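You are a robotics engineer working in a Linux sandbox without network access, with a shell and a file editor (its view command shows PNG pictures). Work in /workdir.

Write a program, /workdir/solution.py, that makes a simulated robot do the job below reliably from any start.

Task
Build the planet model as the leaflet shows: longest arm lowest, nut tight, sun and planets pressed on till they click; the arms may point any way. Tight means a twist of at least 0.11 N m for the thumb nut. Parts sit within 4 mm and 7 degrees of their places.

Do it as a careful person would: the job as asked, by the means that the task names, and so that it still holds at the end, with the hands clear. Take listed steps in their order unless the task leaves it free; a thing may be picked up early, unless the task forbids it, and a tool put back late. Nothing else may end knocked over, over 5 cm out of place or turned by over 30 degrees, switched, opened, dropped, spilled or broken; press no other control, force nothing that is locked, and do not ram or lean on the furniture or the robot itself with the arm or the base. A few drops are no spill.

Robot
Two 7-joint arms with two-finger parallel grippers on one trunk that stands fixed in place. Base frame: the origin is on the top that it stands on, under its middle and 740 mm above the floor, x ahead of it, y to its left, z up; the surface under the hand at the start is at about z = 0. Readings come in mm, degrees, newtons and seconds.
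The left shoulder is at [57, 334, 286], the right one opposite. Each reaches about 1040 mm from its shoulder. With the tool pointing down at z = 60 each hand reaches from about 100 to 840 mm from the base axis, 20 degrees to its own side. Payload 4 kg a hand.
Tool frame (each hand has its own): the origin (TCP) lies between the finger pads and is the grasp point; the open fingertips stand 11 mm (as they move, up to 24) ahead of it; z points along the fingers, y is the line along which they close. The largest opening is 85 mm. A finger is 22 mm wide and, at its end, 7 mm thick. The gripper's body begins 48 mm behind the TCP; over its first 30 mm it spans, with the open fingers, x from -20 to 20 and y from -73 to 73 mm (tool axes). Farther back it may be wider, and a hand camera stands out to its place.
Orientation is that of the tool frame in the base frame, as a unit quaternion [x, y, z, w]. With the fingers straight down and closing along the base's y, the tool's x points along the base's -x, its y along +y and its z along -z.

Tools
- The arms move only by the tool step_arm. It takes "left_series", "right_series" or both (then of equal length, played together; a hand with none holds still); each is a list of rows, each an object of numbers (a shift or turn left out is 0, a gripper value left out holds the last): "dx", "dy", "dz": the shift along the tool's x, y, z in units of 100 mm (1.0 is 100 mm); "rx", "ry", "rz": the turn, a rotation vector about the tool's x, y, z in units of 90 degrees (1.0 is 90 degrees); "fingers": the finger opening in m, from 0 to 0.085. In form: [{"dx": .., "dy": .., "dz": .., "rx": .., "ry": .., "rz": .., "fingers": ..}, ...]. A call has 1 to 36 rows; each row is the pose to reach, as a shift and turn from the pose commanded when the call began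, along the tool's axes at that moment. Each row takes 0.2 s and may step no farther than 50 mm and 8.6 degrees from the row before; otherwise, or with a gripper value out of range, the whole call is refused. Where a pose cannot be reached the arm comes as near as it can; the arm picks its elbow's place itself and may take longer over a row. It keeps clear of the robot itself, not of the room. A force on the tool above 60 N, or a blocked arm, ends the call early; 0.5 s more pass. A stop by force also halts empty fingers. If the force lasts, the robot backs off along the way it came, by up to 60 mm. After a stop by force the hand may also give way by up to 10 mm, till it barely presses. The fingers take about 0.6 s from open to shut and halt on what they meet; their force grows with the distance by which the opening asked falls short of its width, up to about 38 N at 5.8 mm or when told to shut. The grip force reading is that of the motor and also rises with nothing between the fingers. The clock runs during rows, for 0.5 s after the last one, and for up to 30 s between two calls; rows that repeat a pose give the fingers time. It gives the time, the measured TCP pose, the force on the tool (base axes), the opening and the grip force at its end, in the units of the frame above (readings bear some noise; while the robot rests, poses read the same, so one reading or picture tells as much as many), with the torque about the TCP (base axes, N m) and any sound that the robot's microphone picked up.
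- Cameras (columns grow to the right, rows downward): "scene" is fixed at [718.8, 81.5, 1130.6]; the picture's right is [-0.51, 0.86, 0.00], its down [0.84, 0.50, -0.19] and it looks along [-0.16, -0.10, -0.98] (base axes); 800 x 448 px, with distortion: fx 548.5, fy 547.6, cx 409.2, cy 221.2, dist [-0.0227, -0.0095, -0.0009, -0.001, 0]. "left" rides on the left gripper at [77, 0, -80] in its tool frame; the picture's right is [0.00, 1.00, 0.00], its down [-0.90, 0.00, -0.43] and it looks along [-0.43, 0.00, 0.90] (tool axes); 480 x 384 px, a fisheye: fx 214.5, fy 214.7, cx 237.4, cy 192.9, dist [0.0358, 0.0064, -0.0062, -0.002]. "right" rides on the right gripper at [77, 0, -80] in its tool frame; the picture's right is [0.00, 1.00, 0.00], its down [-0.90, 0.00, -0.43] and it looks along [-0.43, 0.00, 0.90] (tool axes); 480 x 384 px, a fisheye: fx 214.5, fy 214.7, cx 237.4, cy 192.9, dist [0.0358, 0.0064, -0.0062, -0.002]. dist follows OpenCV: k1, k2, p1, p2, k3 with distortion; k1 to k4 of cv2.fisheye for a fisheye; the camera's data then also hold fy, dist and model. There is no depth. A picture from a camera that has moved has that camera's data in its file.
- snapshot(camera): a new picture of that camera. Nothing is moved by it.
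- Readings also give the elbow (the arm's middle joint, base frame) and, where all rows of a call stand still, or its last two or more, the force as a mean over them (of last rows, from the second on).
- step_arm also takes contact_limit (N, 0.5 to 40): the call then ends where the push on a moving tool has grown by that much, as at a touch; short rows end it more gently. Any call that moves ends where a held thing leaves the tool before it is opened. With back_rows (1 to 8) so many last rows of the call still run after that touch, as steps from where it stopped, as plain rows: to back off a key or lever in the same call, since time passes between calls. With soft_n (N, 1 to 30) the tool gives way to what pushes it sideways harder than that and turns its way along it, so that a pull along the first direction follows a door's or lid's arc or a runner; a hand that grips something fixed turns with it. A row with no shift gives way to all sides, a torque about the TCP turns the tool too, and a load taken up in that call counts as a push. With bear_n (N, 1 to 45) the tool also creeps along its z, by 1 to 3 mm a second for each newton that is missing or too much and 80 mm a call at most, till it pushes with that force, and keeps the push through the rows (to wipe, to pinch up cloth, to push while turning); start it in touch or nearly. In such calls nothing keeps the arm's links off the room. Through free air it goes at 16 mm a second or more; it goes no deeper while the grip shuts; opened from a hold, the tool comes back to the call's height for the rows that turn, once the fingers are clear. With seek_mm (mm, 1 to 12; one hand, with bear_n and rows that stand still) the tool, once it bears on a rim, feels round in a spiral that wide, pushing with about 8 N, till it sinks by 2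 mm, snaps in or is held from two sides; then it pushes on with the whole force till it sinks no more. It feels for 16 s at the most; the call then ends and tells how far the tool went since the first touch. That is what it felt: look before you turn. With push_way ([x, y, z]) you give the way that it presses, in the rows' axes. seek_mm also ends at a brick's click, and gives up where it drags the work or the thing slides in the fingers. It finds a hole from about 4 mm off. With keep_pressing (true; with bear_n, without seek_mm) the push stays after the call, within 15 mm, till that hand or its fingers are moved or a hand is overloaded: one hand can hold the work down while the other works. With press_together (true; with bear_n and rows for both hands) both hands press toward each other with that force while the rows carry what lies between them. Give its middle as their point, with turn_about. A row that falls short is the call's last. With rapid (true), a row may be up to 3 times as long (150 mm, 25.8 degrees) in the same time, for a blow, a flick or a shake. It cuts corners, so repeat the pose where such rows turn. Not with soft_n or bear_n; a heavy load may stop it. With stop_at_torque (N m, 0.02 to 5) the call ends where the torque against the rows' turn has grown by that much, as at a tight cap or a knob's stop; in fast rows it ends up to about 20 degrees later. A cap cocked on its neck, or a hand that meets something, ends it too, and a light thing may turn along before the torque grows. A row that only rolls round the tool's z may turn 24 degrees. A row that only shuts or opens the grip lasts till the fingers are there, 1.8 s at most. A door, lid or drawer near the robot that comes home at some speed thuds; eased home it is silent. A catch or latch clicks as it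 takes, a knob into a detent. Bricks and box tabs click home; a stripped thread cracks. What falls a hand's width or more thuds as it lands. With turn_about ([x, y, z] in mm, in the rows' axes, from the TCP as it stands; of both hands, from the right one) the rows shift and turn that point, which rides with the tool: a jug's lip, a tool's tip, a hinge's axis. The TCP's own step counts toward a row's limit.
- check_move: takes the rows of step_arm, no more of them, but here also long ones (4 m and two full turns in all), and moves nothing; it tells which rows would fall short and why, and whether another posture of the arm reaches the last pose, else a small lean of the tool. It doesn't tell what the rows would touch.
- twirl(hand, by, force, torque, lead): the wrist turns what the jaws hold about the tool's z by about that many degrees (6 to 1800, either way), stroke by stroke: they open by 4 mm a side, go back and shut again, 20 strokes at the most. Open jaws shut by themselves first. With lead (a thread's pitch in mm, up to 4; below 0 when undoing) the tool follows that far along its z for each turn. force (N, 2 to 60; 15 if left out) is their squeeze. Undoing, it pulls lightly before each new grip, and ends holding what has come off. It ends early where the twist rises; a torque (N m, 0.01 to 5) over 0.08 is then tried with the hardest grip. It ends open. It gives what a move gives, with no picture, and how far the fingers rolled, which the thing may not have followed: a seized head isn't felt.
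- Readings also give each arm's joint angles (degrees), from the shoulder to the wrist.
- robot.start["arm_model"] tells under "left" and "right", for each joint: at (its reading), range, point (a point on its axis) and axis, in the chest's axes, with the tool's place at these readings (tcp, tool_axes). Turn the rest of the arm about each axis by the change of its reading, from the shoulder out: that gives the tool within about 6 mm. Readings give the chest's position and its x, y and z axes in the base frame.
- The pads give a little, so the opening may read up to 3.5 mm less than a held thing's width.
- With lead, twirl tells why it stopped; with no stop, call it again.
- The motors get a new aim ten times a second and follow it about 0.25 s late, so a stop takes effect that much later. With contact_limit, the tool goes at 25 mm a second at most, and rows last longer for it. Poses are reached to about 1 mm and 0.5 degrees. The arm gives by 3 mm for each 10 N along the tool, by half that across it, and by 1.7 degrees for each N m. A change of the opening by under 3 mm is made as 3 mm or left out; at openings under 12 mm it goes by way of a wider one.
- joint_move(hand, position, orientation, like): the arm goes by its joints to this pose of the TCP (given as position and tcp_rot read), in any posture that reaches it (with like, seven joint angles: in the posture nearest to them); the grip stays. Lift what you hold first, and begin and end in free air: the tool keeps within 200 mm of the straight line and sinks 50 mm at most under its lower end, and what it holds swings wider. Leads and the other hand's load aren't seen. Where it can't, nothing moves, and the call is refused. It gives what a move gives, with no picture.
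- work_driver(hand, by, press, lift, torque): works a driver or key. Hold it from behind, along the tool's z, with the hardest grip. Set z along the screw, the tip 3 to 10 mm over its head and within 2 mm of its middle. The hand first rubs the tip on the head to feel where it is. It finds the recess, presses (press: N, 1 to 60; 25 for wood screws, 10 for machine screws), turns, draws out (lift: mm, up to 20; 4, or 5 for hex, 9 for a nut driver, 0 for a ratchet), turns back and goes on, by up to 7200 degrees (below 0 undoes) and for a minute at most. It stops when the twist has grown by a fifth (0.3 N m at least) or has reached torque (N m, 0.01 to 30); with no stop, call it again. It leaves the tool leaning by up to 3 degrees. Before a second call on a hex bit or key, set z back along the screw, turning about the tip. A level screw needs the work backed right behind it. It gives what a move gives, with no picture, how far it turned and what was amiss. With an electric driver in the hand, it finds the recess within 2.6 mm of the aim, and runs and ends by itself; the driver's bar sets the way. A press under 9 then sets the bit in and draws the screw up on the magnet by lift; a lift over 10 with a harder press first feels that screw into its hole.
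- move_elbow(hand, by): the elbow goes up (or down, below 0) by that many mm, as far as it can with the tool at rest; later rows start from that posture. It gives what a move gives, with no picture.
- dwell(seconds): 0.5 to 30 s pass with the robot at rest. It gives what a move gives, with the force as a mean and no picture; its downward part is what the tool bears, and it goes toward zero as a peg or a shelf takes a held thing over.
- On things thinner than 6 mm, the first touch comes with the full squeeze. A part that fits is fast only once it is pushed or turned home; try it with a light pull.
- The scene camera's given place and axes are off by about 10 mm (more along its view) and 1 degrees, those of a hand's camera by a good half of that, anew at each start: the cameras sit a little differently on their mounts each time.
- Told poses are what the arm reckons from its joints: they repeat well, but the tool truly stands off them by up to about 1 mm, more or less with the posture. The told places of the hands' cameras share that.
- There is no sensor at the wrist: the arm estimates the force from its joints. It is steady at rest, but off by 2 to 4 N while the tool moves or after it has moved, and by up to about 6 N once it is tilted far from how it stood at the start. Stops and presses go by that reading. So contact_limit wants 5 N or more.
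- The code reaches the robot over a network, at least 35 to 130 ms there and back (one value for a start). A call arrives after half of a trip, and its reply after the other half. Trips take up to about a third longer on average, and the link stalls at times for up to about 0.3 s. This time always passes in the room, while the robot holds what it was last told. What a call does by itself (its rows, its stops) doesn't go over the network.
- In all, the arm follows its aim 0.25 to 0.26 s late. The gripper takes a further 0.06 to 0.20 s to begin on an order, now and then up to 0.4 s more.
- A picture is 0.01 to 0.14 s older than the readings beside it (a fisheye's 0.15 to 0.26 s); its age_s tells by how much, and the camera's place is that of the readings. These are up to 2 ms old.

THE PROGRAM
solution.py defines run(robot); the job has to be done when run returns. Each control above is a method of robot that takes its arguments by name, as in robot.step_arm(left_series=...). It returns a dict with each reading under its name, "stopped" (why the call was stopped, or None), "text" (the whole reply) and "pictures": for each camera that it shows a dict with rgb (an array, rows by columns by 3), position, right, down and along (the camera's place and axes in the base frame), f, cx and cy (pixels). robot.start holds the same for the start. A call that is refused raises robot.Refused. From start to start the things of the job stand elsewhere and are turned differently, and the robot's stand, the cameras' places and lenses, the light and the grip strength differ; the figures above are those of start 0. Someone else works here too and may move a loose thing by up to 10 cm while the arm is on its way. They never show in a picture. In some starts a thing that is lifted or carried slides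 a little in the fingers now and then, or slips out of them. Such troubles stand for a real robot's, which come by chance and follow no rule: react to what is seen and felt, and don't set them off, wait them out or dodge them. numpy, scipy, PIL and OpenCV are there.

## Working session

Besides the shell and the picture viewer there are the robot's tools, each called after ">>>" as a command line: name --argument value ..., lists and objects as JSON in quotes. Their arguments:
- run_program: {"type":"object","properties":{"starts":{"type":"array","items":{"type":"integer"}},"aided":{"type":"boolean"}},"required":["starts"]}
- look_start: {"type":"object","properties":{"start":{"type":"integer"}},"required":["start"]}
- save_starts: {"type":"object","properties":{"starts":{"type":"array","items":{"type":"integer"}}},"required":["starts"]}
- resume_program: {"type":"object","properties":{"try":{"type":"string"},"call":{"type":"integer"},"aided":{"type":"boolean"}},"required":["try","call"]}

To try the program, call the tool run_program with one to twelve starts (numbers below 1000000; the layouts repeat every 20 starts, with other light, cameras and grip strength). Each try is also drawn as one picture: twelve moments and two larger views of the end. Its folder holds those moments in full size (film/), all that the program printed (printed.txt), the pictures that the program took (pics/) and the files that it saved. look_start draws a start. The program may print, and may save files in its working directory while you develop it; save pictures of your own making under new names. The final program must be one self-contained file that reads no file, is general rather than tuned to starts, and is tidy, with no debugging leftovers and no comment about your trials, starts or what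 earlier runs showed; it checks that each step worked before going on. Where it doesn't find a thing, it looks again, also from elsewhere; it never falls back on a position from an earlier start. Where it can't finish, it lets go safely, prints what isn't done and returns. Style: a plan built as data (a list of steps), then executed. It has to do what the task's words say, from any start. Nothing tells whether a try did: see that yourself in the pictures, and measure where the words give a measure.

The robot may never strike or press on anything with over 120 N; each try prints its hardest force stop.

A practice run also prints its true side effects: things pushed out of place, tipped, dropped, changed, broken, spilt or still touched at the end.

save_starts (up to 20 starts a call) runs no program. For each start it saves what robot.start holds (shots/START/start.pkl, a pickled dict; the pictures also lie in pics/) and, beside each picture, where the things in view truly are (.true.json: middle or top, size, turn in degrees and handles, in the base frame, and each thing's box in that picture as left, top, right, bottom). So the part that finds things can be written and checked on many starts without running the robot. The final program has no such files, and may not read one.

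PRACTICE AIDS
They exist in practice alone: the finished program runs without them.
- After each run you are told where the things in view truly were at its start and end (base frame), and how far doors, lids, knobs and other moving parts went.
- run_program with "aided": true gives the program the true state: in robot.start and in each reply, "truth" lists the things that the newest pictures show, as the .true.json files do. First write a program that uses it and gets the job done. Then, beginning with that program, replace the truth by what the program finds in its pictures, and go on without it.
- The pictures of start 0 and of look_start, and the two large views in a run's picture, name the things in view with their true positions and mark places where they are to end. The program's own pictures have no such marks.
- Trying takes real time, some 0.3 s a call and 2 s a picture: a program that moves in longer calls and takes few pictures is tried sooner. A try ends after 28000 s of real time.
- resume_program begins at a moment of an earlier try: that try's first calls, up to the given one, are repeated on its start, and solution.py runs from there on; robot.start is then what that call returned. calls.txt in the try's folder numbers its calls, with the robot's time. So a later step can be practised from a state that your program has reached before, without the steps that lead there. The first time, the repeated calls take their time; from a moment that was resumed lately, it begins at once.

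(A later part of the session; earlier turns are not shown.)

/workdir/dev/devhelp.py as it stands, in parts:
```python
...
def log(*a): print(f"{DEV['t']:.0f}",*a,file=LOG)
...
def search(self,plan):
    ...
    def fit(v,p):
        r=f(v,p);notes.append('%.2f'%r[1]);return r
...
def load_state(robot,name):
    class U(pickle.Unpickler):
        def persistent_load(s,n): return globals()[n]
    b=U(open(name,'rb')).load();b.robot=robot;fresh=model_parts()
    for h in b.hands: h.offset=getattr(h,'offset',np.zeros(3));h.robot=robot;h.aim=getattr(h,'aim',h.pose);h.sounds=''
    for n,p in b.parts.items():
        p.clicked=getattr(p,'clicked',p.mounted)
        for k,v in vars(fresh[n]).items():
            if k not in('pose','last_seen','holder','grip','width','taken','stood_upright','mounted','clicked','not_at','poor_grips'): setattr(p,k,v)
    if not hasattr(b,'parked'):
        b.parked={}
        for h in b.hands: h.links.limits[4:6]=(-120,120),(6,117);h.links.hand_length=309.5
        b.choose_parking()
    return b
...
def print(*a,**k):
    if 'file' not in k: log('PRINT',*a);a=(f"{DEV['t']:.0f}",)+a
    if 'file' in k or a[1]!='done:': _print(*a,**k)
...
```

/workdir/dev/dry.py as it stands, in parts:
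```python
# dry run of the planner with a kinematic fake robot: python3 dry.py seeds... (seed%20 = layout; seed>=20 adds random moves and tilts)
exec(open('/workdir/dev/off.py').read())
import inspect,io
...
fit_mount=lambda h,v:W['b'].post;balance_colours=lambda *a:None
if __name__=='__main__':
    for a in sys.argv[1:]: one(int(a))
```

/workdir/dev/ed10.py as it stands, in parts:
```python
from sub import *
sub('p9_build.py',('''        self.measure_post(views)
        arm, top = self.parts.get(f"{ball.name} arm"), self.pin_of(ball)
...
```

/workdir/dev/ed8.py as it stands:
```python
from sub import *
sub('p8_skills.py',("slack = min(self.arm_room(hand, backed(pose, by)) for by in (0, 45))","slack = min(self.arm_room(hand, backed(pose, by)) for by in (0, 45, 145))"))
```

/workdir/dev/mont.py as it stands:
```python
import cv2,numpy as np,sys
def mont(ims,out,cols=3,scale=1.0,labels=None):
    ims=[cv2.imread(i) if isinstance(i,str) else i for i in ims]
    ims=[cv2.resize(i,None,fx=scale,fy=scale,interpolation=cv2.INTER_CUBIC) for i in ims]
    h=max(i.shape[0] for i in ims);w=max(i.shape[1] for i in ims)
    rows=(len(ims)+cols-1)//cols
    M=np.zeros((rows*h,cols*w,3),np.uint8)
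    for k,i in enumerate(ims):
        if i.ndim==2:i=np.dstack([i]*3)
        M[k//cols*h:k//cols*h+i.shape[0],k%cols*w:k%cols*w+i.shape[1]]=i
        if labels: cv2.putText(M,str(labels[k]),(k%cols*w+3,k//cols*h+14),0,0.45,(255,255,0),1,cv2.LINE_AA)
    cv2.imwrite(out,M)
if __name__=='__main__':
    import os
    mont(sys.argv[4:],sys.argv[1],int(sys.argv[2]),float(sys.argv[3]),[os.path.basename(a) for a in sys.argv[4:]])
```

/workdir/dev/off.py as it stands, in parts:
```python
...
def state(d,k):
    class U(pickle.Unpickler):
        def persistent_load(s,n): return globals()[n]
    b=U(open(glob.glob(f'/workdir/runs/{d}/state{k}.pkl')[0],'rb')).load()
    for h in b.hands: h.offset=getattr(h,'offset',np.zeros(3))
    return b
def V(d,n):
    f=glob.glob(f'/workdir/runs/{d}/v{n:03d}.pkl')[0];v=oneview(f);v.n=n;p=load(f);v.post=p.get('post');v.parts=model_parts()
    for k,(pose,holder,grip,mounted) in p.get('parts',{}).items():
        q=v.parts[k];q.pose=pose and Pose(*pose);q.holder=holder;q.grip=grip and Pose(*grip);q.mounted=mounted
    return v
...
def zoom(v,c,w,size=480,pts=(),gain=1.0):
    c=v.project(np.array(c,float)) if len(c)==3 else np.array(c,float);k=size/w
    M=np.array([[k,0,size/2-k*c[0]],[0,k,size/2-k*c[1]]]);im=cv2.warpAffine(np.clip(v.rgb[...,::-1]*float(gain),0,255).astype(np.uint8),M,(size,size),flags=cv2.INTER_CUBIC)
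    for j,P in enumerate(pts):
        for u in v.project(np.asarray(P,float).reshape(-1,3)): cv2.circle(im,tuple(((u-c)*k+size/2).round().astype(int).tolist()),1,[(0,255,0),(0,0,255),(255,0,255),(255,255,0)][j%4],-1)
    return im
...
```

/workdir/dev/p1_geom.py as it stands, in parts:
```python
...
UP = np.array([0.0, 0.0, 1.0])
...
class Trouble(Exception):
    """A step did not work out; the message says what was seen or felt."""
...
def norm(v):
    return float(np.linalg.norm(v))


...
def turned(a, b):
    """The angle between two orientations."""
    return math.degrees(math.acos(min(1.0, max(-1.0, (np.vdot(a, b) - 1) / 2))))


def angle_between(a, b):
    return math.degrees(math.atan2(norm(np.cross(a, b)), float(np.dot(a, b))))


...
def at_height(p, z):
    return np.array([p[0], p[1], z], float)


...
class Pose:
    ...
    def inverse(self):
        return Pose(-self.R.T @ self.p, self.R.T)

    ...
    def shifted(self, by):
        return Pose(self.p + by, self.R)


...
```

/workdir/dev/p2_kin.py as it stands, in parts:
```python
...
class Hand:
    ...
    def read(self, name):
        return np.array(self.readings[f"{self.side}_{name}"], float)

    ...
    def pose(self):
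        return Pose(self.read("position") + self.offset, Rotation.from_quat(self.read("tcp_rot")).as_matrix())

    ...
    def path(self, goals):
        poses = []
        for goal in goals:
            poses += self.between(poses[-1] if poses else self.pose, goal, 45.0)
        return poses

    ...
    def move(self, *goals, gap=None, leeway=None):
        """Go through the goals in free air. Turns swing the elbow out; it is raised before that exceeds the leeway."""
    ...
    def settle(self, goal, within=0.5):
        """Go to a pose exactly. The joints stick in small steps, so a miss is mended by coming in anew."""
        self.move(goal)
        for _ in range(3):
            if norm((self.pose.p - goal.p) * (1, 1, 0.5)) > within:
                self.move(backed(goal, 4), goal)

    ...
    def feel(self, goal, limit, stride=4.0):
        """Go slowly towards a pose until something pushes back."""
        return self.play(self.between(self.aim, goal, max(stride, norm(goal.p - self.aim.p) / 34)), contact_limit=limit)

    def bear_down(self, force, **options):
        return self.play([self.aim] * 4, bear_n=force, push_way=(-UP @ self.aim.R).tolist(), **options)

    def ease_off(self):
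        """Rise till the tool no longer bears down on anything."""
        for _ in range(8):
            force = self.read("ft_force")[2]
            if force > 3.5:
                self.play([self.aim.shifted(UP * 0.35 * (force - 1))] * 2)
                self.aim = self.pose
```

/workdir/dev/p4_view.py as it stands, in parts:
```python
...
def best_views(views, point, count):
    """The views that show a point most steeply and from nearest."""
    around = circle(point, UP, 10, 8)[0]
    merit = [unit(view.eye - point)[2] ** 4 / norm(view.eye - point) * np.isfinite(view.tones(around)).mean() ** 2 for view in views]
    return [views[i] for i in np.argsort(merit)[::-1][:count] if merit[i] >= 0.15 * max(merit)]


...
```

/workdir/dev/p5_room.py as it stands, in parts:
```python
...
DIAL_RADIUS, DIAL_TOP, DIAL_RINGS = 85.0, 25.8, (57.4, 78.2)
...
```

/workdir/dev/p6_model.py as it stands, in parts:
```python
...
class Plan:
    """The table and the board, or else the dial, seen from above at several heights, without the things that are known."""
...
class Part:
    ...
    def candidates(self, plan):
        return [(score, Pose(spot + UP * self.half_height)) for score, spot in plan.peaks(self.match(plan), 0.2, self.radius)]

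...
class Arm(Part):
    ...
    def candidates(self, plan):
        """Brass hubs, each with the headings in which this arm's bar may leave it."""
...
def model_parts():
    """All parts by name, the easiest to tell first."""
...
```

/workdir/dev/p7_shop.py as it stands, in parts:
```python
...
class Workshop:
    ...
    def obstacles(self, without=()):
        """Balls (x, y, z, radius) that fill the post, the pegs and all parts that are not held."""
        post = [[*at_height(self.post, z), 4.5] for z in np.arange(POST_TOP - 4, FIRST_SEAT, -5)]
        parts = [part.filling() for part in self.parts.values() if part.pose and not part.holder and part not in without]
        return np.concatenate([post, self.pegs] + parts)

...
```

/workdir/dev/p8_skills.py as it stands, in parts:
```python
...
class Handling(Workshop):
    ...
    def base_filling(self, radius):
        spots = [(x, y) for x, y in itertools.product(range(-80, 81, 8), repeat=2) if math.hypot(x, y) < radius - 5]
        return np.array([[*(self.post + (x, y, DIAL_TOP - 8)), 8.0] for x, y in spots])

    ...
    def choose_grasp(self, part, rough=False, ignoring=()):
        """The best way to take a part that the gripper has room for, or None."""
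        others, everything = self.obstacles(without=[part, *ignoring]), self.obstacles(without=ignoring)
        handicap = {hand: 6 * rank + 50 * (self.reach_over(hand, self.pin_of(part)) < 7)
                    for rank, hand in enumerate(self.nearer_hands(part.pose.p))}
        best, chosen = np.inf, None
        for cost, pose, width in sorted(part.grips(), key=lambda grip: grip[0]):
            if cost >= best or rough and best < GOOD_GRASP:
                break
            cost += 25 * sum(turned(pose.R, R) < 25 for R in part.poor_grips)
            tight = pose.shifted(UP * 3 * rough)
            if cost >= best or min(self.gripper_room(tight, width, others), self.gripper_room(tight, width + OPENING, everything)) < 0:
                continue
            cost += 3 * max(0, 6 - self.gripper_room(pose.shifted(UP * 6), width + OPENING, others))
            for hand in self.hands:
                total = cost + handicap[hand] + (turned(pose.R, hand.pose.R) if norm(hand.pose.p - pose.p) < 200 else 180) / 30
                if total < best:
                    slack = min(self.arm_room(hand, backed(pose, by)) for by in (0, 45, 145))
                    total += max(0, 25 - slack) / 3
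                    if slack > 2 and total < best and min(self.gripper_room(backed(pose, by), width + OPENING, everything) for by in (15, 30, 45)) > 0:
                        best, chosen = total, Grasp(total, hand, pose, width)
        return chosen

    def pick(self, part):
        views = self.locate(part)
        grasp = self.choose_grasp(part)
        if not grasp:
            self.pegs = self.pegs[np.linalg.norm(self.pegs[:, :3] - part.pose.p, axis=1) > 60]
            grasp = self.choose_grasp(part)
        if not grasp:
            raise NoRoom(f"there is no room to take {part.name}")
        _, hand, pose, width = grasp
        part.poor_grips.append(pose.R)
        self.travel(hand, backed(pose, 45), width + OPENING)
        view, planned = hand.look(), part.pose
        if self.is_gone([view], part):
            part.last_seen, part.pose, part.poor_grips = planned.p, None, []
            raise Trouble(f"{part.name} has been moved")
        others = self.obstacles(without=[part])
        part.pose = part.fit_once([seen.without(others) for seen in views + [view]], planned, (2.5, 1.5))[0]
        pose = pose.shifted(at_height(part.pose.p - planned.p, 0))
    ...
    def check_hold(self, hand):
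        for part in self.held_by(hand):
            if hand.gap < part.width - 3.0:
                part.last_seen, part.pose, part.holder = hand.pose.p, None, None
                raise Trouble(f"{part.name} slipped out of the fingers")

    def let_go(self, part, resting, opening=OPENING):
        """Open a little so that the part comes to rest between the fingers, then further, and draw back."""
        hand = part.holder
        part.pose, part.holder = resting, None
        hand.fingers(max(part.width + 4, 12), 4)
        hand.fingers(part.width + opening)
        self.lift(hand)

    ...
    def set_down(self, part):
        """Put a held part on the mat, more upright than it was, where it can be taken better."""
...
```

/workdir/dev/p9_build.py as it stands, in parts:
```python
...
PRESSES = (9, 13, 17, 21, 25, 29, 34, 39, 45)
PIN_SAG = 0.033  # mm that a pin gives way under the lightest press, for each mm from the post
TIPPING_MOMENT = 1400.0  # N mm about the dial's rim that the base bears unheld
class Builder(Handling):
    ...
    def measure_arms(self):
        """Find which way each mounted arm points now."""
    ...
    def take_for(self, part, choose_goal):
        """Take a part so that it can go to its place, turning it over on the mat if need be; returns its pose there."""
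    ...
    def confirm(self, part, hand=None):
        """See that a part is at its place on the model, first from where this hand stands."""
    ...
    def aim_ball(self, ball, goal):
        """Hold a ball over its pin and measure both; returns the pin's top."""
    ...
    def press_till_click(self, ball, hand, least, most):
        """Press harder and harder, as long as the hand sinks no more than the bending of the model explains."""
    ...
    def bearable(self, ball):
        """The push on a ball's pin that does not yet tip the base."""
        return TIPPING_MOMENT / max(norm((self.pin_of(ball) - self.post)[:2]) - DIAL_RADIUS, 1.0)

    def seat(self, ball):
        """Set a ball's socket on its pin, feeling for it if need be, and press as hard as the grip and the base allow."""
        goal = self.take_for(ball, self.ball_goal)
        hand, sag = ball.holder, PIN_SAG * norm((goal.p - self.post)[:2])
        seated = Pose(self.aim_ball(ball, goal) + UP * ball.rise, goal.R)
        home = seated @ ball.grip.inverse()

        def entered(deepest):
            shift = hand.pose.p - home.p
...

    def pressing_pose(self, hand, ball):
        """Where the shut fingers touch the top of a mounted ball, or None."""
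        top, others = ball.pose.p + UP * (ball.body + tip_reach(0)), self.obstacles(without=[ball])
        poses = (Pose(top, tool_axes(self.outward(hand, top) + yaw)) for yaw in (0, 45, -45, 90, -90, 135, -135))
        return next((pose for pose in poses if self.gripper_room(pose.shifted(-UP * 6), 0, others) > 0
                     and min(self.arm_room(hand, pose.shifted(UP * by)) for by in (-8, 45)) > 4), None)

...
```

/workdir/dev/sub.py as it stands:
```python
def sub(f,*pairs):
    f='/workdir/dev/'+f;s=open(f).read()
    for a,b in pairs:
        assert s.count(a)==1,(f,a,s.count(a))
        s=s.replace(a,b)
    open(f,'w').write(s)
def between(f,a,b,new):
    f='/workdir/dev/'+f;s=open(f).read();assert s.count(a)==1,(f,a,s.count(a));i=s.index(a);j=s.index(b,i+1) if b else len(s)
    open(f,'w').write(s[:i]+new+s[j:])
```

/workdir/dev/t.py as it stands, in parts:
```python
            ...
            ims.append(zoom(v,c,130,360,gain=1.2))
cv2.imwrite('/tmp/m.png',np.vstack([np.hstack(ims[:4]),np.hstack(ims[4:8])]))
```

View /workdir/runs/034_start106/film.png

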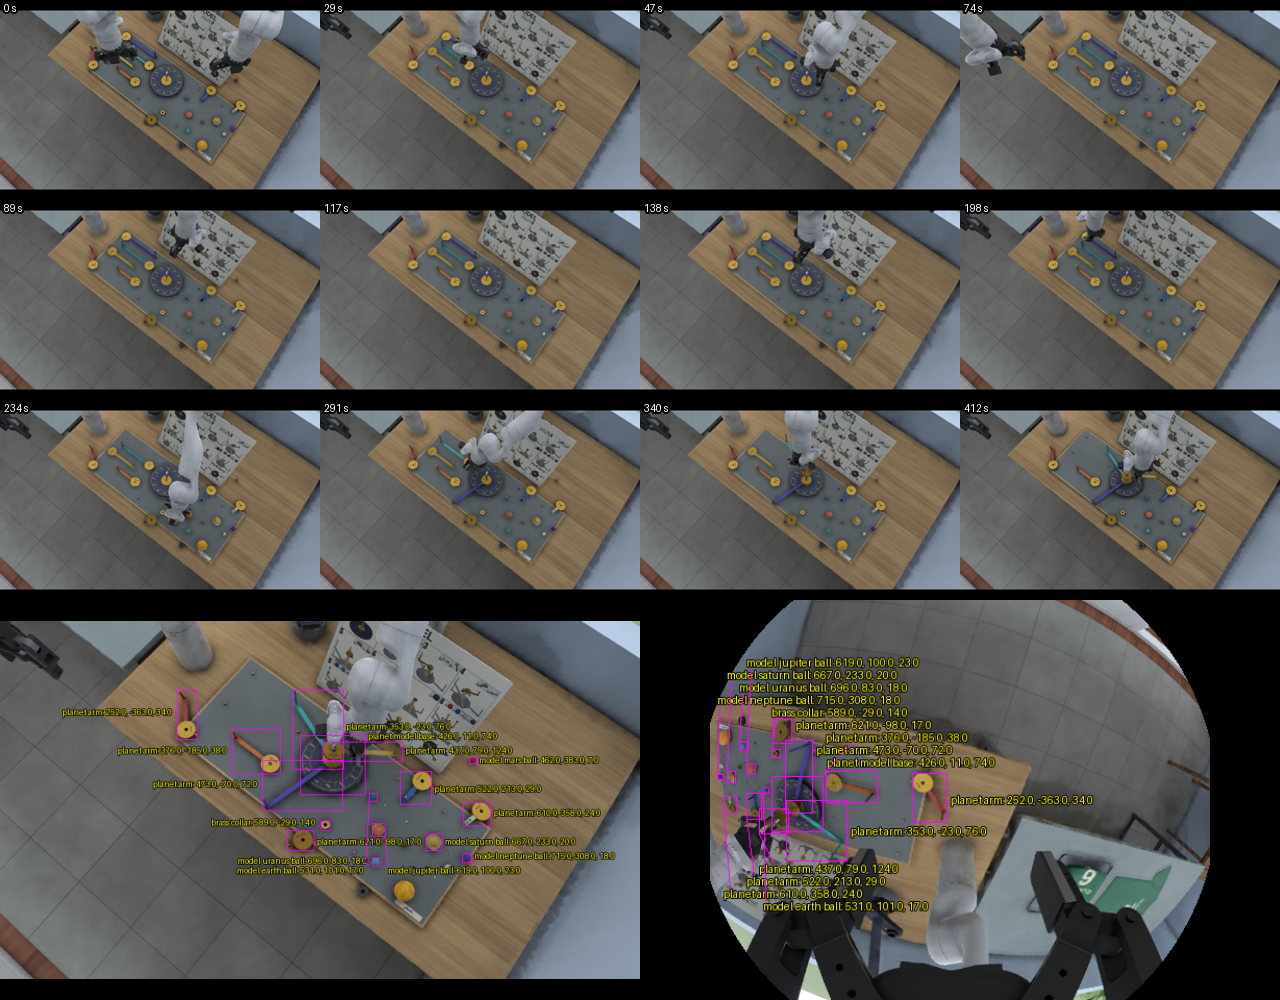

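```bash
cd /workdir/dev; cat > /tmp/edC.py <<'EOF'
import sys; sys.path.insert(0,'/workdir/dev')
from sub import *
sub('p9_build.py',('PIN_SAG = 0.033','PIN_SAG = 0.025'))
between('p9_build.py','    def seat(self, ball):','    def pressing_pose','''    def find_pin(self, ball, home, sag):
        """Lower a held ball from just above its pin, feeling round if need be; tells whether the pin went into the socket."""
        hand = ball.holder

        def left_to_go():
            return 0.0 if "snap" in hand.sounds else hand.pose.p[2] + sag - home.p[2]

        if not hand.feel(home.shifted(-UP * (7 + sag)), 6, 1.5)["stopped"]:
            return False
        if "snap" not in hand.sounds:
            hand.bear_down(PRESSES[0], soft_n=3)
        if left_to_go() > 0.43 * ball.pin_depth:
            hand.bear_down(PRESSES[0], seek_mm=3)
        return -6 < left_to_go() < 0.6 * ball.pin_depth and norm((hand.pose.p - home.p)[:2]) < 8

    def seat(self, ball):
        """Set a ball's socket on its pin, and press as hard as the grip and the base allow."""
        goal = self.take_for(ball, self.ball_goal)
        hand, sag = ball.holder, PIN_SAG * norm((goal.p - self.post)[:2])
        seated = Pose(self.aim_ball(ball, goal) + UP * ball.rise, goal.R)
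        home = seated @ ball.grip.inverse()
        hand.settle(home.shifted(UP * (ball.pin_depth + 2)), 0.35)
        hand.sounds, ball.stood_upright = "", False
        on_pin = self.find_pin(ball, home, sag)
        if on_pin:
            self.press_till_click(ball, hand, PRESSES[1], min(self.bearable(ball), 39 if ball.name == "sun" else 25))
        hand.ease_off()
        self.check_hold(hand)
        if "snap" not in hand.sounds:
            on_pin = on_pin and hand.pose.p[2] > home.p[2] - sag - 6
            hand.feel(Pose(at_height(hand.pose.p, home.p[2] + 1), home.R), 20, 1.5)
            if not on_pin:
                hand.move(hand.pose.shifted(UP * (ball.pin_depth + 16)))
                self.set_down(ball)
                self.measure_arms()
                raise Trouble(f"{ball.name} did not find its pin")
        ball.mounted, ball.clicked = True, "snap" in hand.sounds
        self.let_go(ball, Pose(at_height((hand.pose @ ball.grip).p, seated.p[2])), 10)
        self.confirm(ball, hand)

''')
sub('p8_skills.py',
('cost += 25 * sum(turned(pose.R, R) < 25 for R in part.poor_grips)','cost += 25 * sum(turned(pose.R, poor.R) < 25 and norm((pose.p - poor.p)[:2]) < 12 for poor in part.poor_grips)'),
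('part.poor_grips.append(pose.R)','part.poor_grips.append(pose)'))
EOF
python3 /tmp/edC.py; grep -h "search nut\|locate  nut\|fit_in_hand nut\|search collar\|locate  collar\|fit_in_hand collar" ../runs/033_start*/log.txt | cut -c1-170 | head -130
```

```text
118    search collar scores 0.85 0.29 0.24 q 0.85 <[661.4 181.6   9.7] tilt21@-18 x@1>
118    search nut scores 0.41 0.31 0.21 q 0.82 <[620.8 291.3  13.8] tilt2@12 x@-4>
623    search collar scores 0.83 q 0.92 <[661.5 180.2  10.6] tilt23@-18 x@-1>
623   = locate  collar -> [v82 v83] <[661.5 180.2  10.6] tilt23@-18 x@-1>true[662. 180.  10.] tilt24 yaw-84.0 (1.1s)
632   = fit_in_hand collar v85 -> 0.60 <[-2.7 -0.  20.1] tilt159@18 x@2> (0.0s)
638   = fit_in_hand collar v86 -> 0.67 <[-2.7 -0.  20.1] tilt160@19 x@2> (0.0s)
652    search nut scores 0.37 0.33 0.22 q 0.57 0.15 <[620.7 290.5  14. ] tilt4@34 x@10>
652   = locate  nut -> [v88 v89] <[620.7 290.5  15. ] tilt4@34 x@10> (0.8s)
662   = fit_in_hand nut v91 -> 0.86 <[ 0.1 -0.  19.9] tilt177@-4 x@23> (0.0s)
670   = fit_in_hand nut v92 -> 0.74 <[ 0.1 -0.  19.8] tilt177@-4 x@23> (0.0s)
125    search collar scores 0.93 0.25 0.24 q 0.90 <[564.  356.3  13.7] tilt2@148 x@-18>
125    search nut scores 0.49 0.20 q 0.29 0.13 <[644.9 154.1  13.3] tilt74@37 x@-43>
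696    search collar scores 0.94 q 0.89 <[563.4 356.5  13.8] tilt3@-55 x@0>
696   = locate  collar -> [v80 v81] <[563.4 356.5  14. ] tilt3@-55 x@0>true[564. 356.  14.] tilt0 yaw130.0 (0.5s)
707   = fit_in_hand collar v83 -> 0.75 <[ 0.1 -0.  19.8] tilt177@-6 x@-54> (0.0s)
712   = fit_in_hand collar v84 -> 0.78 <[ 0.1  0.  19.7] tilt178@-7 x@-54> (0.0s)
732    search nut scores 0.66 0.33 0.29 q 0.67 <[652.6 153.3  12.5] tilt32@0 x@1>
732   = locate  nut -> [v86 v87] <[652.6 153.3  12.5] tilt32@0 x@1> (1.1s)
744   = fit_in_hand nut v89 -> 0.84 <[ 0.5 -0.  19.8] tilt146@-1 x@-1> (0.0s)
748   = fit_in_hand nut v90 -> 0.85 <[ 0.5 -0.  19.7] tilt145@-1 x@-1> (0.0s)
148    search collar scores 0.97 0.31 0.23 q 0.92 <[588.8 -29.6  16.8] tilt6@-156 x@1>
148    search nut scores 0.91 0.26 0.25 q 0.86 <[762.1  39.1   5.5] tilt2@92 x@2>
714    search collar scores 0.94 q 0.86 <[588.7 -29.4  14.3] tilt1@-29 x@-2>
714   = locate  collar -> [v89 v90] <[588.7 -29.4  14.3] tilt1@-29 x@-2>true[589. -29.  14.] tilt0 yaw-16.0 (0.5s)
723   = fit_in_hand collar v92 -> 0.91 <[-0.2 -0.  18.9] tilt179@3 x@34> (0.0s)
727   = fit_in_hand collar v93 -> 0.84 <[-0.1  0.  19. ] tilt179@0 x@34> (0.0s)
754    search nut scores 0.92 0.22 0.20 q 0.80 <[762.5  39.6   6.2] tilt1@162 x@3>
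754   = locate  nut -> [v95 v96] <[762.5  39.6   7. ] tilt1@162 x@3> (1.2s)
764   = fit_in_hand nut v98 -> 0.66 <[-0.8  0.  20. ] tilt168@6 x@-43> (0.0s)
768   = fit_in_hand nut v99 -> 0.64 <[-0.8  0.  20. ] tilt168@6 x@-43> (0.0s)
147    search collar scores 0.92 0.26 0.23 q 0.91 <[790.3  91.1  14.8] tilt5@-163 x@-6>
147    search nut scores 0.33 0.21 q 0.86 <[748.7 153.5  14.6] tilt2@-88 x@-2>
603    search collar scores 0.94 q 0.90 <[790.1  91.   15.3] tilt1@168 x@-9>
603   = locate  collar -> [v80 v81] <[790.1  91.   15.3] tilt1@168 x@-9>true[790.  93.  14.] tilt0 yaw104.0 (0.6s)
612   = fit_in_hand collar v83 -> 0.68 <[-0.1  0.  18.9] tilt171@1 x@-1> (0.0s)
617   = fit_in_hand collar v84 -> 0.70 <[-0.1  0.  18.9] tilt170@2 x@-1> (0.0s)
633    search nut scores 0.33 0.27 0.24 q 0.71 <[748.6 153.7  14.8] tilt4@-23 x@4>
633   = locate  nut -> [v86 v87] <[748.6 153.7  15. ] tilt4@-23 x@4> (1.2s)
643   = fit_in_hand nut v89 -> 0.70 <[ 0.1 -0.  20.4] tilt168@-1 x@-21> (0.0s)
647   = fit_in_hand nut v90 -> 0.68 <[ 0.1 -0.  20.4] tilt169@-1 x@-21> (0.0s)
123    search collar scores 0.91 0.27 0.26 q 0.93 <[643.5 363.9  15. ] tilt2@31 x@-5>
123    search nut scores 0.39 0.28 q 0.63 0.20 <[619.7 142.5  13.7] tilt2@-9 x@-4>
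514    search collar scores 0.92 q 0.92 <[643.5 363.9  14.9] tilt1@178 x@-8>
514   = locate  collar -> [v80 v81] <[643.5 363.9  14.9] tilt1@178 x@-8>true[644. 364.  14.] tilt0 yaw-150.0 (0.6s)
526   = fit_in_hand collar v83 -> 0.85 <[ 0.7  0.  19.5] tilt180@-176 x@38> (0.0s)
532   = fit_in_hand collar v84 -> 0.82 <[ 0.8  0.1 19.6] tilt179@7 x@38> (0.0s)
549    search nut scores 0.33 0.28 0.28 q 0.63 <[618.8 143.2  13.9] tilt4@-19 x@5>
549   = locate  nut -> [v86 v87] <[618.8 143.2  15. ] tilt4@-19 x@5> (0.6s)
559   = fit_in_hand nut v89 -> 0.84 <[ 0.5  0.  19.5] tilt177@-2 x@-24> (0.0s)
562   = fit_in_hand nut v90 -> 0.77 <[ 0.5  0.  19.5] tilt177@-1 x@-24> (0.0s)
114    search collar scores 0.94 0.30 0.24 q 0.83 <[526.2 281.7  14.6] tilt2@-97 x@-13>
114    search nut scores 0.35 0.23 0.22 q 0.69 <[592.4 219.7  14.7] tilt3@-171 x@-7>
590    search collar scores 0.92 q 0.87 <[526.  280.5  15.9] tilt1@175 x@-4>
590   = locate  collar -> [v91 v92] <[526.  280.5  15.9] tilt1@175 x@-4>true[525. 282.  14.] tilt0 yaw-88.0 (0.5s)
600   = fit_in_hand collar v94 -> 0.76 <[-0.2 -0.  18.7] tilt179@-88 x@94> (0.0s)
608   = fit_in_hand collar v95 -> 0.70 <[-0.2  0.  18.7] tilt179@-70 x@94> (0.0s)
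624    search nut scores 0.34 0.29 0.27 q 0.45 0.07 0.13 0.13 0.10 0.28 <[593.8 224.3  12.3] tilt28@-113 x@-0>
624   = locate  nut -> [v97 v98] <[593.8 224.3  15. ] tilt28@-113 x@-0> (1.7s)
637   = fit_in_hand nut v100 -> 0.28 <[-3.9 -0.  24.2] tilt175@179 x@64> (0.0s)
646   = fit_in_hand nut v101 -> 0.28 <[-3.9 -0.  24.2] tilt175@179 x@64> (0.0s)
702    search nut scores 0.24 0.23 0.23 q 0.19 0.22 0.12 0.19 0.16 0.16 None
702    search nut scores 0.21 0.20 q 0.16 0.24 None
758    search nut scores 0.25 0.25 0.24 q 0.20 0.22 0.13 0.12 0.10 0.08 None
758    search nut scores  q None
855    search nut scores 0.28 0.27 0.26 q 0.14 0.12 0.11 0.17 0.09 0.08 None
855    search nut scores  q None
891    search nut scores 0.24 0.23 0.22 q 0.17 0.21 0.21 0.16 0.17 0.11 None
891    search nut scores 0.21 0.21 q 0.29 0.23 None
942    search nut scores 0.24 0.24 0.23 q 0.17 0.17 0.18 0.23 0.11 0.11 None
942    search nut scores  q None
1038    search nut scores 0.27 0.26 0.26 q 0.15 0.10 0.23 0.17 0.08 0.16 None
1038    search nut scores 0.21 q 0.18 None
1071    search nut scores 0.25 0.24 0.23 q 0.24 0.22 0.24 0.11 0.18 None
1071    search nut scores 0.21 0.21 q 0.40 0.24 None
1126    search nut scores 0.25 0.24 0.24 q 0.19 0.14 0.11 0.25 0.14 0.09 None
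1126    search nut scores 0.20 q 0.29 None
1226    search nut scores 0.27 0.27 0.25 q 0.11 0.14 0.16 0.20 0.14 0.09 None
1226    search nut scores 0.21 q 0.13 None
123    search collar scores 0.88 0.28 0.25 q 0.92 <[642.6  23.4   9.6] tilt5@-140 x@-1>
123    search nut scores 0.32 0.23 0.21 q 0.84 <[584.  318.2  13.8] tilt3@-1 x@-6>
528    search collar scores 0.89 q 0.88 <[641.7  23.4  13.9] tilt3@-151 x@2>
528   = locate  collar -> [v82 v83] <[641.7  23.4  14. ] tilt3@-151 x@2>true[641.  23.  14.] tilt0 yaw165.0 (0.6s)
542   = fit_in_hand collar v85 -> 0.77 <[ 0.2 -0.  19.5] tilt177@-12 x@-152> (0.0s)
550   = fit_in_hand collar v86 -> 0.80 <[ 0.2  0.  19.5] tilt178@-20 x@-152> (0.0s)
568    search nut scores 0.32 0.23 q 0.17 0.23 None
574    search nut scores 0.33 0.22 0.21 q 0.36 0.22 0.26 None
643    search nut scores 0.35 0.26 0.24 q 0.20 0.19 0.30 0.16 0.15 0.22 None
643    search nut scores 0.22 0.21 0.20 q 0.29 0.27 0.34 None
790    search nut scores 0.35 0.26 0.26 q 0.16 0.17 0.16 0.19 0.22 0.22 None
790    search nut scores 0.22 q 0.27 None
807    search nut scores 0.34 0.22 0.22 q 0.72 <[584.2 318.4  14.2] tilt1@-47 x@-1>
814    search nut scores 0.29 0.29 q 0.59 0.16 <[582.5 317.7  15. ] tilt16@1 x@1>
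814   = locate  nut -> [v128 v129] <[582.5 317.7  15. ] tilt16@1 x@1> (1.4s)
824   = fit_in_hand nut v131 -> 0.82 <[ 0.3 -0.  21.1] tilt174@178 x@-0> (0.0s)
830   = fit_in_hand nut v132 -> 0.80 <[ 0.4 -0.  21.1] tilt174@178 x@-0> (0.0s)
116    search collar scores 0.94 0.29 0.28 q 0.93 <[624.1 446.3  14.9] tilt2@-110 x@-8>
116    search nut scores 0.49 0.23 q 0.86 <[651.  165.3  14.3] tilt0@-89 x@13>
705    search collar scores 0.93 q 0.82 <[624.3 444.8  15. ] tilt9@116 x@3>
705   = locate  collar -> [v95 v96] <[624.3 444.8  15. ] tilt9@116 x@3>true[623. 446.  14.] tilt0 yaw-120.0 (0.6s)
733    search collar scores 0.94 q 0.97 <[562.2 419.2  14.8] tilt0@0 x@0>
740    search collar scores 0.95 q 0.87 <[561.8 419.6  14.8] tilt2@-80 x@4>
740   = locate  collar -> [v100 v101] <[561.8 419.6  14.8] tilt2@-80 x@4>true[561. 419.  14.] tilt0 yaw-128.0 (0.7s)
750   = fit_in_hand collar v103 -> 0.81 <[ 0.2 -0.  19.1] tilt177@-23 x@-84> (0.0s)
757   = fit_in_hand collar v104 -> 0.75 <[ 0.1  0.  18.9] tilt179@-110 x@-84> (0.0s)
778    search nut scores 0.55 0.30 0.27 q 0.70 <[650.6 165.4  15.1] tilt1@-98 x@-6>
778   = locate  nut -> [v106 v107] <[650.6 165.4  15.1] tilt1@-98 x@-6> (0.6s)
787   = fit_in_hand nut v109 -> 0.64 <[ 0.2 -0.  18. ] tilt178@124 x@-39> (0.0s)
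791   = fit_in_hand nut v110 -> 0.73 <[ 0.3 -0.  18.2] tilt178@42 x@-39> (0.0s)
119    search collar scores 0.91 0.35 0.26 q 0.91 <[478.  293.2  13. ] tilt9@-102 x@-4>
119    search nut scores 0.40 0.21 q 0.85 <[503.1 359.9  14.4] tilt2@112 x@-0>
507    search collar scores 0.94 q 0.87 <[476.9 292.5  14.3] tilt2@-68 x@12>
507   = locate  collar -> [v76 v77] <[476.9 292.5  14.3] tilt2@-68 x@12>true[477. 293.  14.] tilt0 yaw113.0 (0.5s)
516   = fit_in_hand collar v79 -> 0.82 <[-0.3 -0.  18.6] tilt177@-4 x@-102> (0.0s)
520   = fit_in_hand collar v80 -> 0.77 <[-0.2  0.  18.5] tilt179@-7 x@-102> (0.0s)
535    search nut scores 0.47 q 0.71 <[502.  360.1  15.1] tilt4@-28 x@7>
535   = locate  nut -> [v82 v83] <[502.  360.1  15.1] tilt4@-28 x@7> (0.5s)
547   = fit_in_hand nut v85 -> 0.79 <[ 0.3 -0.  18.6] tilt177@-1 x@-33> (0.0s)
551   = fit_in_hand nut v86 -> 0.78 <[ 0.4 -0.  18.7] tilt177@-1 x@-33> (0.0s)
126    search collar scores 0.45 0.31 0.29 q 0.49 0.00 0.00 0.03 <[663.9 201.9   9.5] tilt89@4 x@92>
126    search nut scores 0.41 0.22 q 0.75 <[500.8 319.1  13.6] tilt3@33 x@-1>
679    search collar scores 0.41 q 0.45 <[663.1 205.2   9.8] tilt89@12 x@28>
679   = locate  collar -> [v98 v99] <[663.1 205.2   9.8] tilt89@12 x@28>true[663. 205.  10.] tilt90 yaw-81.0 (1.5s)
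691   = fit_in_hand collar v101 -> 0.76 <[-3.6 -0.  20. ] tilt97@179 x@174> (0.0s)
719    search collar scores 0.94 q 0.88 <[448.4 183.7  15. ] tilt1@88 x@7>
719   = locate  collar -> [v102 v103] <[448.4 183.7  15. ] tilt1@88 x@7>true[449. 183.  14.] tilt0 yaw134.0 (0.4s)
729   = fit_in_hand collar v105 -> 0.90 <[-0.4  0.  19.4] tilt178@-8 x@72> (0.0s)
738   = fit_in_hand collar v106 -> 0.86 <[-0.3 -0.  19.5] tilt177@-6 x@72> (0.0s)
754    search nut scores 0.35 q 0.61 <[500.4 319.2  14.3] tilt4@60 x@-2>
754   = locate  nut -> [v108 v109] <[500.4 319.2  15. ] tilt4@60 x@-2> (0.5s)
764   = fit_in_hand nut v111 -> 0.84 <[-0.3 -0.  19.3] tilt177@-6 x@62> (0.0s)
```

```bash
cd /workdir/dev; cat > /tmp/n1.py <<'EOF'
exec(open('/workdir/dev/off.py').read())
import re
ims=[]
for s in (102,104,106,107,110,112,113,115,117,118,119):
    name=f'033_start{s}';L=open(f'/workdir/runs/{name}/log.txt').read()
    n=int(re.search(r'> locate nut.*?view (\d+)',L,re.S)[1]);m=re.search(r'search nut.*?<\[(.*?)\]',L);p=np.array(m[1].split(),float)
    if s==104: p=np.array([652.6,153.3,12.5])
    for k in (0,1):
        v=V(name,n+k);im=zoom(v,p,70,240,gain=2.0);cv2.putText(im,f'{s} v{n+k}',(3,14),0,0.5,(0,255,0));ims.append(im)
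ims+=[ims[0]*0]*(-len(ims)%6)
cv2.imwrite('/tmp/m.png',np.vstack([np.hstack(ims[i:i+6]) for i in range(0,len(ims),6)]))
EOF
python3 /tmp/n1.py && echo ok
```

```text
ok
```

View /tmp/m.png

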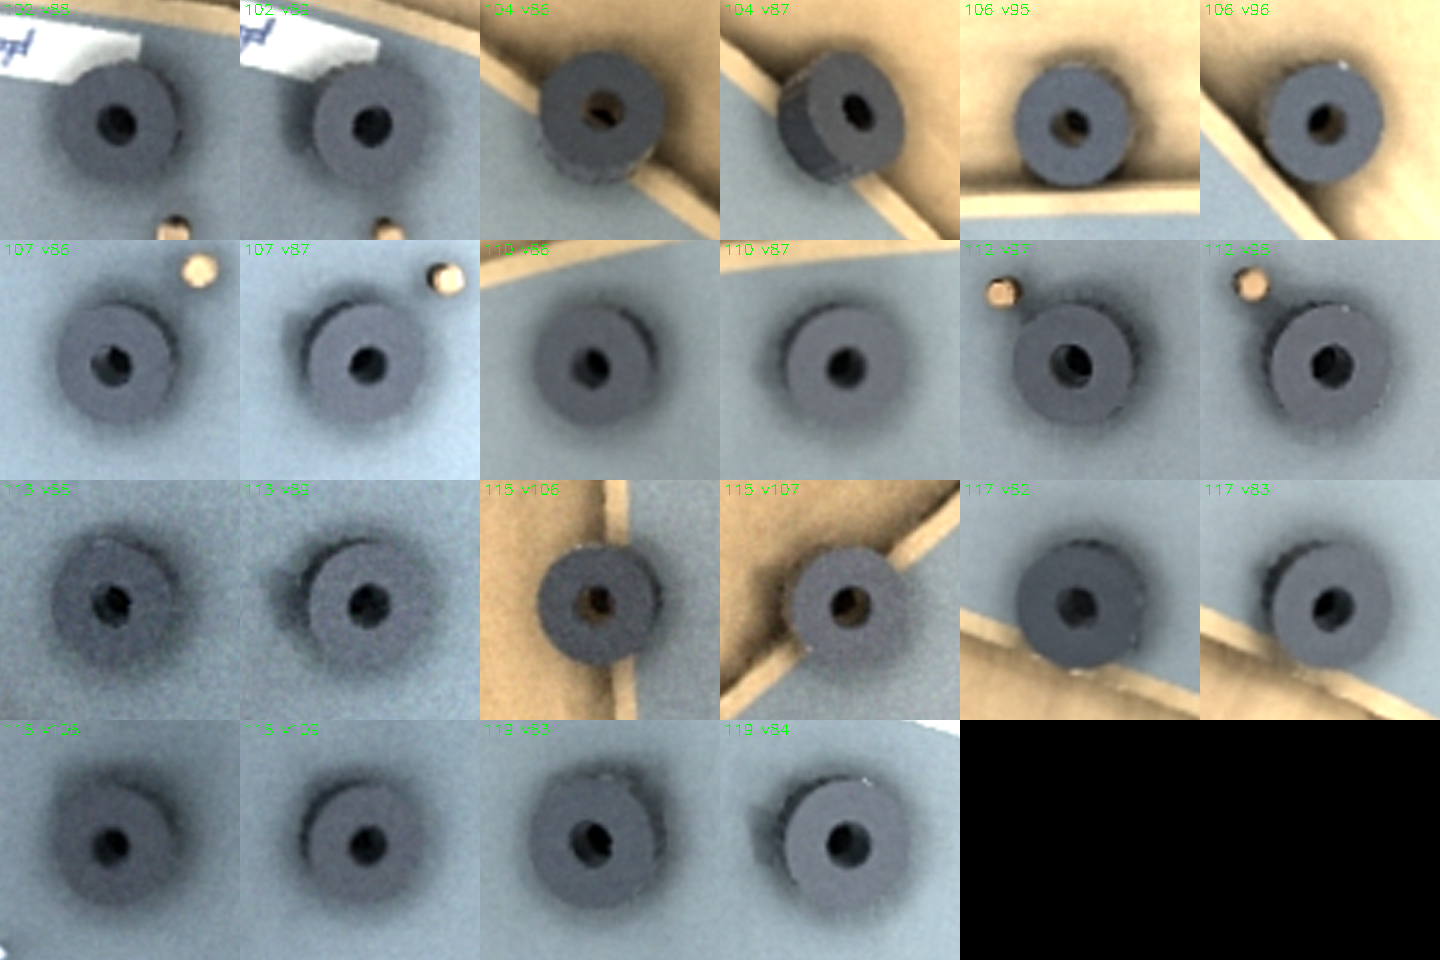

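```bash
cd /workdir/dev; cat > /tmp/ringset.py <<'EOF'
exec(open('/workdir/dev/off.py').read())
import re
def cases(part):
    out=[]
    for d in sorted(glob.glob('/workdir/runs/03[123]_start*')):
        name=os.path.basename(d)
        if not os.path.exists(d+'/log.txt'): continue
        L=open(d+'/log.txt').read();k=9 if part=='nut' else 8
        if not os.path.exists(d+f'/state{k}.pkl'): continue
        for m in list(re.finditer(r'> locate %s\n(?:(?! > ).)*?view (\d+).*?view (\d+)'%part,L,re.S))[:1]:
            out.append((name,k,int(m[1]),int(m[2])))
    return out
def builder(name,k):
    b=state(name,k);fresh=model_parts()
    for n,p in b.parts.items():
        for a,v in vars(fresh[n]).items():
            if a not in('pose','last_seen','holder','grip','width','taken','stood_upright','mounted','clicked'): setattr(p,a,v)
    return b
def trial(name,k,views,part,middle,reach):
    b=builder(name,k);p=b.parts[part];was=p.pose;p.pose=None
    plan=Plan(views,b.room,np.concatenate([b.obstacles(),b.base_filling(DIAL_RADIUS)]),was.p if middle is None else middle,reach)
    out=[]
    for score,rough in p.candidates(plan)[:3]:
        pose,q=p.fit(best_views(plan.views,rough.p,3),rough)
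        out.append('%.2f*%.2f d%.0f/%.1f z%.1f t%.0f'%(score,q,norm((rough.p-was.p)[:2]),norm((pose.p-was.p)[:2]),pose.p[2],angle_between(pose.R[:,2],UP)))
    return ' | '.join(out)
if __name__=='__main__':
    for part in sys.argv[1:]:
        for name,k,a,c in cases(part):
            t=time.time()
            try: print(part,name,trial(name,k,[V(name,a),V(name,c)],part,None,170),'(%.1fs)'%(time.time()-t))
            except Exception as e: print(name,'ERR',repr(e))
EOF
OMP_NUM_THREADS=1 python3 /tmp/ringset.py nut
```

```text
nut 031_start2 0.40*0.54 d4/0.6 z13.3 t4 | 0.31*0.14 d18/15.3 z24.5 t86 | 0.20*0.26 d71/71.9 z18.9 t104 (1.2s)
nut 031_start3 0.37*0.73 d4/1.2 z14.6 t2 | 0.25*0.17 d62/60.7 z20.2 t87 | 0.24*0.29 d118/117.7 z16.3 t9 (1.1s)
nut 031_start8 0.57*0.63 d2/0.7 z14.1 t3 | 0.26*0.26 d101/104.7 z21.5 t108 | 0.26*0.18 d101/98.3 z24.4 t114 (1.1s)
nut 032_start0 0.59*0.65 d3/0.7 z14.0 t4 (0.4s)
nut 032_start1 0.31*0.18 d76/75.2 z14.2 t16 | 0.29*0.55 d1/1.8 z13.1 t15 | 0.29*0.16 d16/16.8 z22.1 t87 (1.0s)
nut 032_start13 0.36*0.45 d6/2.3 z12.2 t19 | 0.27*0.57 d206/207.9 z23.5 t146 (0.6s)
nut 032_start14 0.34*0.67 d1/0.9 z13.8 t3 | 0.27*0.29 d154/153.2 z22.5 t123 | 0.26*0.14 d139/140.2 z17.8 t41 (0.8s)
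nut 032_start3 0.30*0.63 d4/1.5 z14.0 t2 | 0.26*0.14 d74/74.9 z18.0 t44 | 0.26*0.23 d112/113.2 z22.3 t113 (1.0s)
nut 032_start8 0.59*0.55 d2/0.6 z13.1 t2 | 0.28*0.14 d121/119.3 z20.9 t100 | 0.28*0.15 d84/86.1 z15.3 t42 (1.0s)
nut 032_start9 0.39*0.65 d3/0.2 z14.0 t3 | 0.22*0.28 d123/120.7 z15.6 t44 | 0.22*0.27 d116/115.0 z16.2 t41 (0.7s)
nut 033_start102 0.37*0.59 d5/0.9 z13.9 t3 | 0.33*0.13 d16/15.2 z23.6 t83 | 0.21*0.11 d159/161.2 z18.1 t32 (0.8s)
nut 033_start104 0.66*0.67 d9/7.8 z12.5 t32 | 0.33*0.24 d137/139.7 z23.8 t88 | 0.29*0.15 d111/111.4 z21.8 t86 (1.0s)
nut 033_start106 0.91*0.80 d1/0.6 z6.2 t1 | 0.22*0.17 d198/202.4 z23.9 t53 | 0.20*0.30 d72/72.2 z15.1 t53 (0.8s)
nut 033_start107 0.33*0.71 d1/0.3 z14.8 t4 | 0.27*0.20 d151/148.7 z14.9 t46 | 0.25*0.29 d95/96.9 z23.8 t120 (0.9s)
nut 033_start110 0.33*0.63 d4/1.1 z13.9 t4 | 0.28*0.13 d55/53.0 z16.1 t55 | 0.28*0.15 d63/60.9 z18.4 t50 (0.9s)
nut 033_start112 0.33*0.48 d7/4.1 z12.5 t24 | 0.29*0.08 d128/123.8 z16.8 t49 | 0.27*0.13 d92/91.4 z15.3 t52 (0.9s)
nut 033_start113 0.32*0.54 d4/0.7 z14.1 t7 | 0.23*0.29 d207/208.6 z23.0 t141 (0.5s)
nut 033_start115 0.55*0.70 d2/0.4 z15.1 t1 | 0.30*0.14 d119/118.5 z16.9 t45 | 0.27*0.21 d96/98.8 z23.3 t110 (0.9s)
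nut 033_start117 0.47*0.70 d3/1.1 z15.1 t4 (0.4s)
nut 033_start118 0.36*0.61 d1/0.4 z14.3 t4 (0.4s)
nut 033_start119 0.36*0.54 d6/1.8 z12.4 t13 | 0.25*0.47 d164/169.1 z24.9 t93 (0.5s)
```

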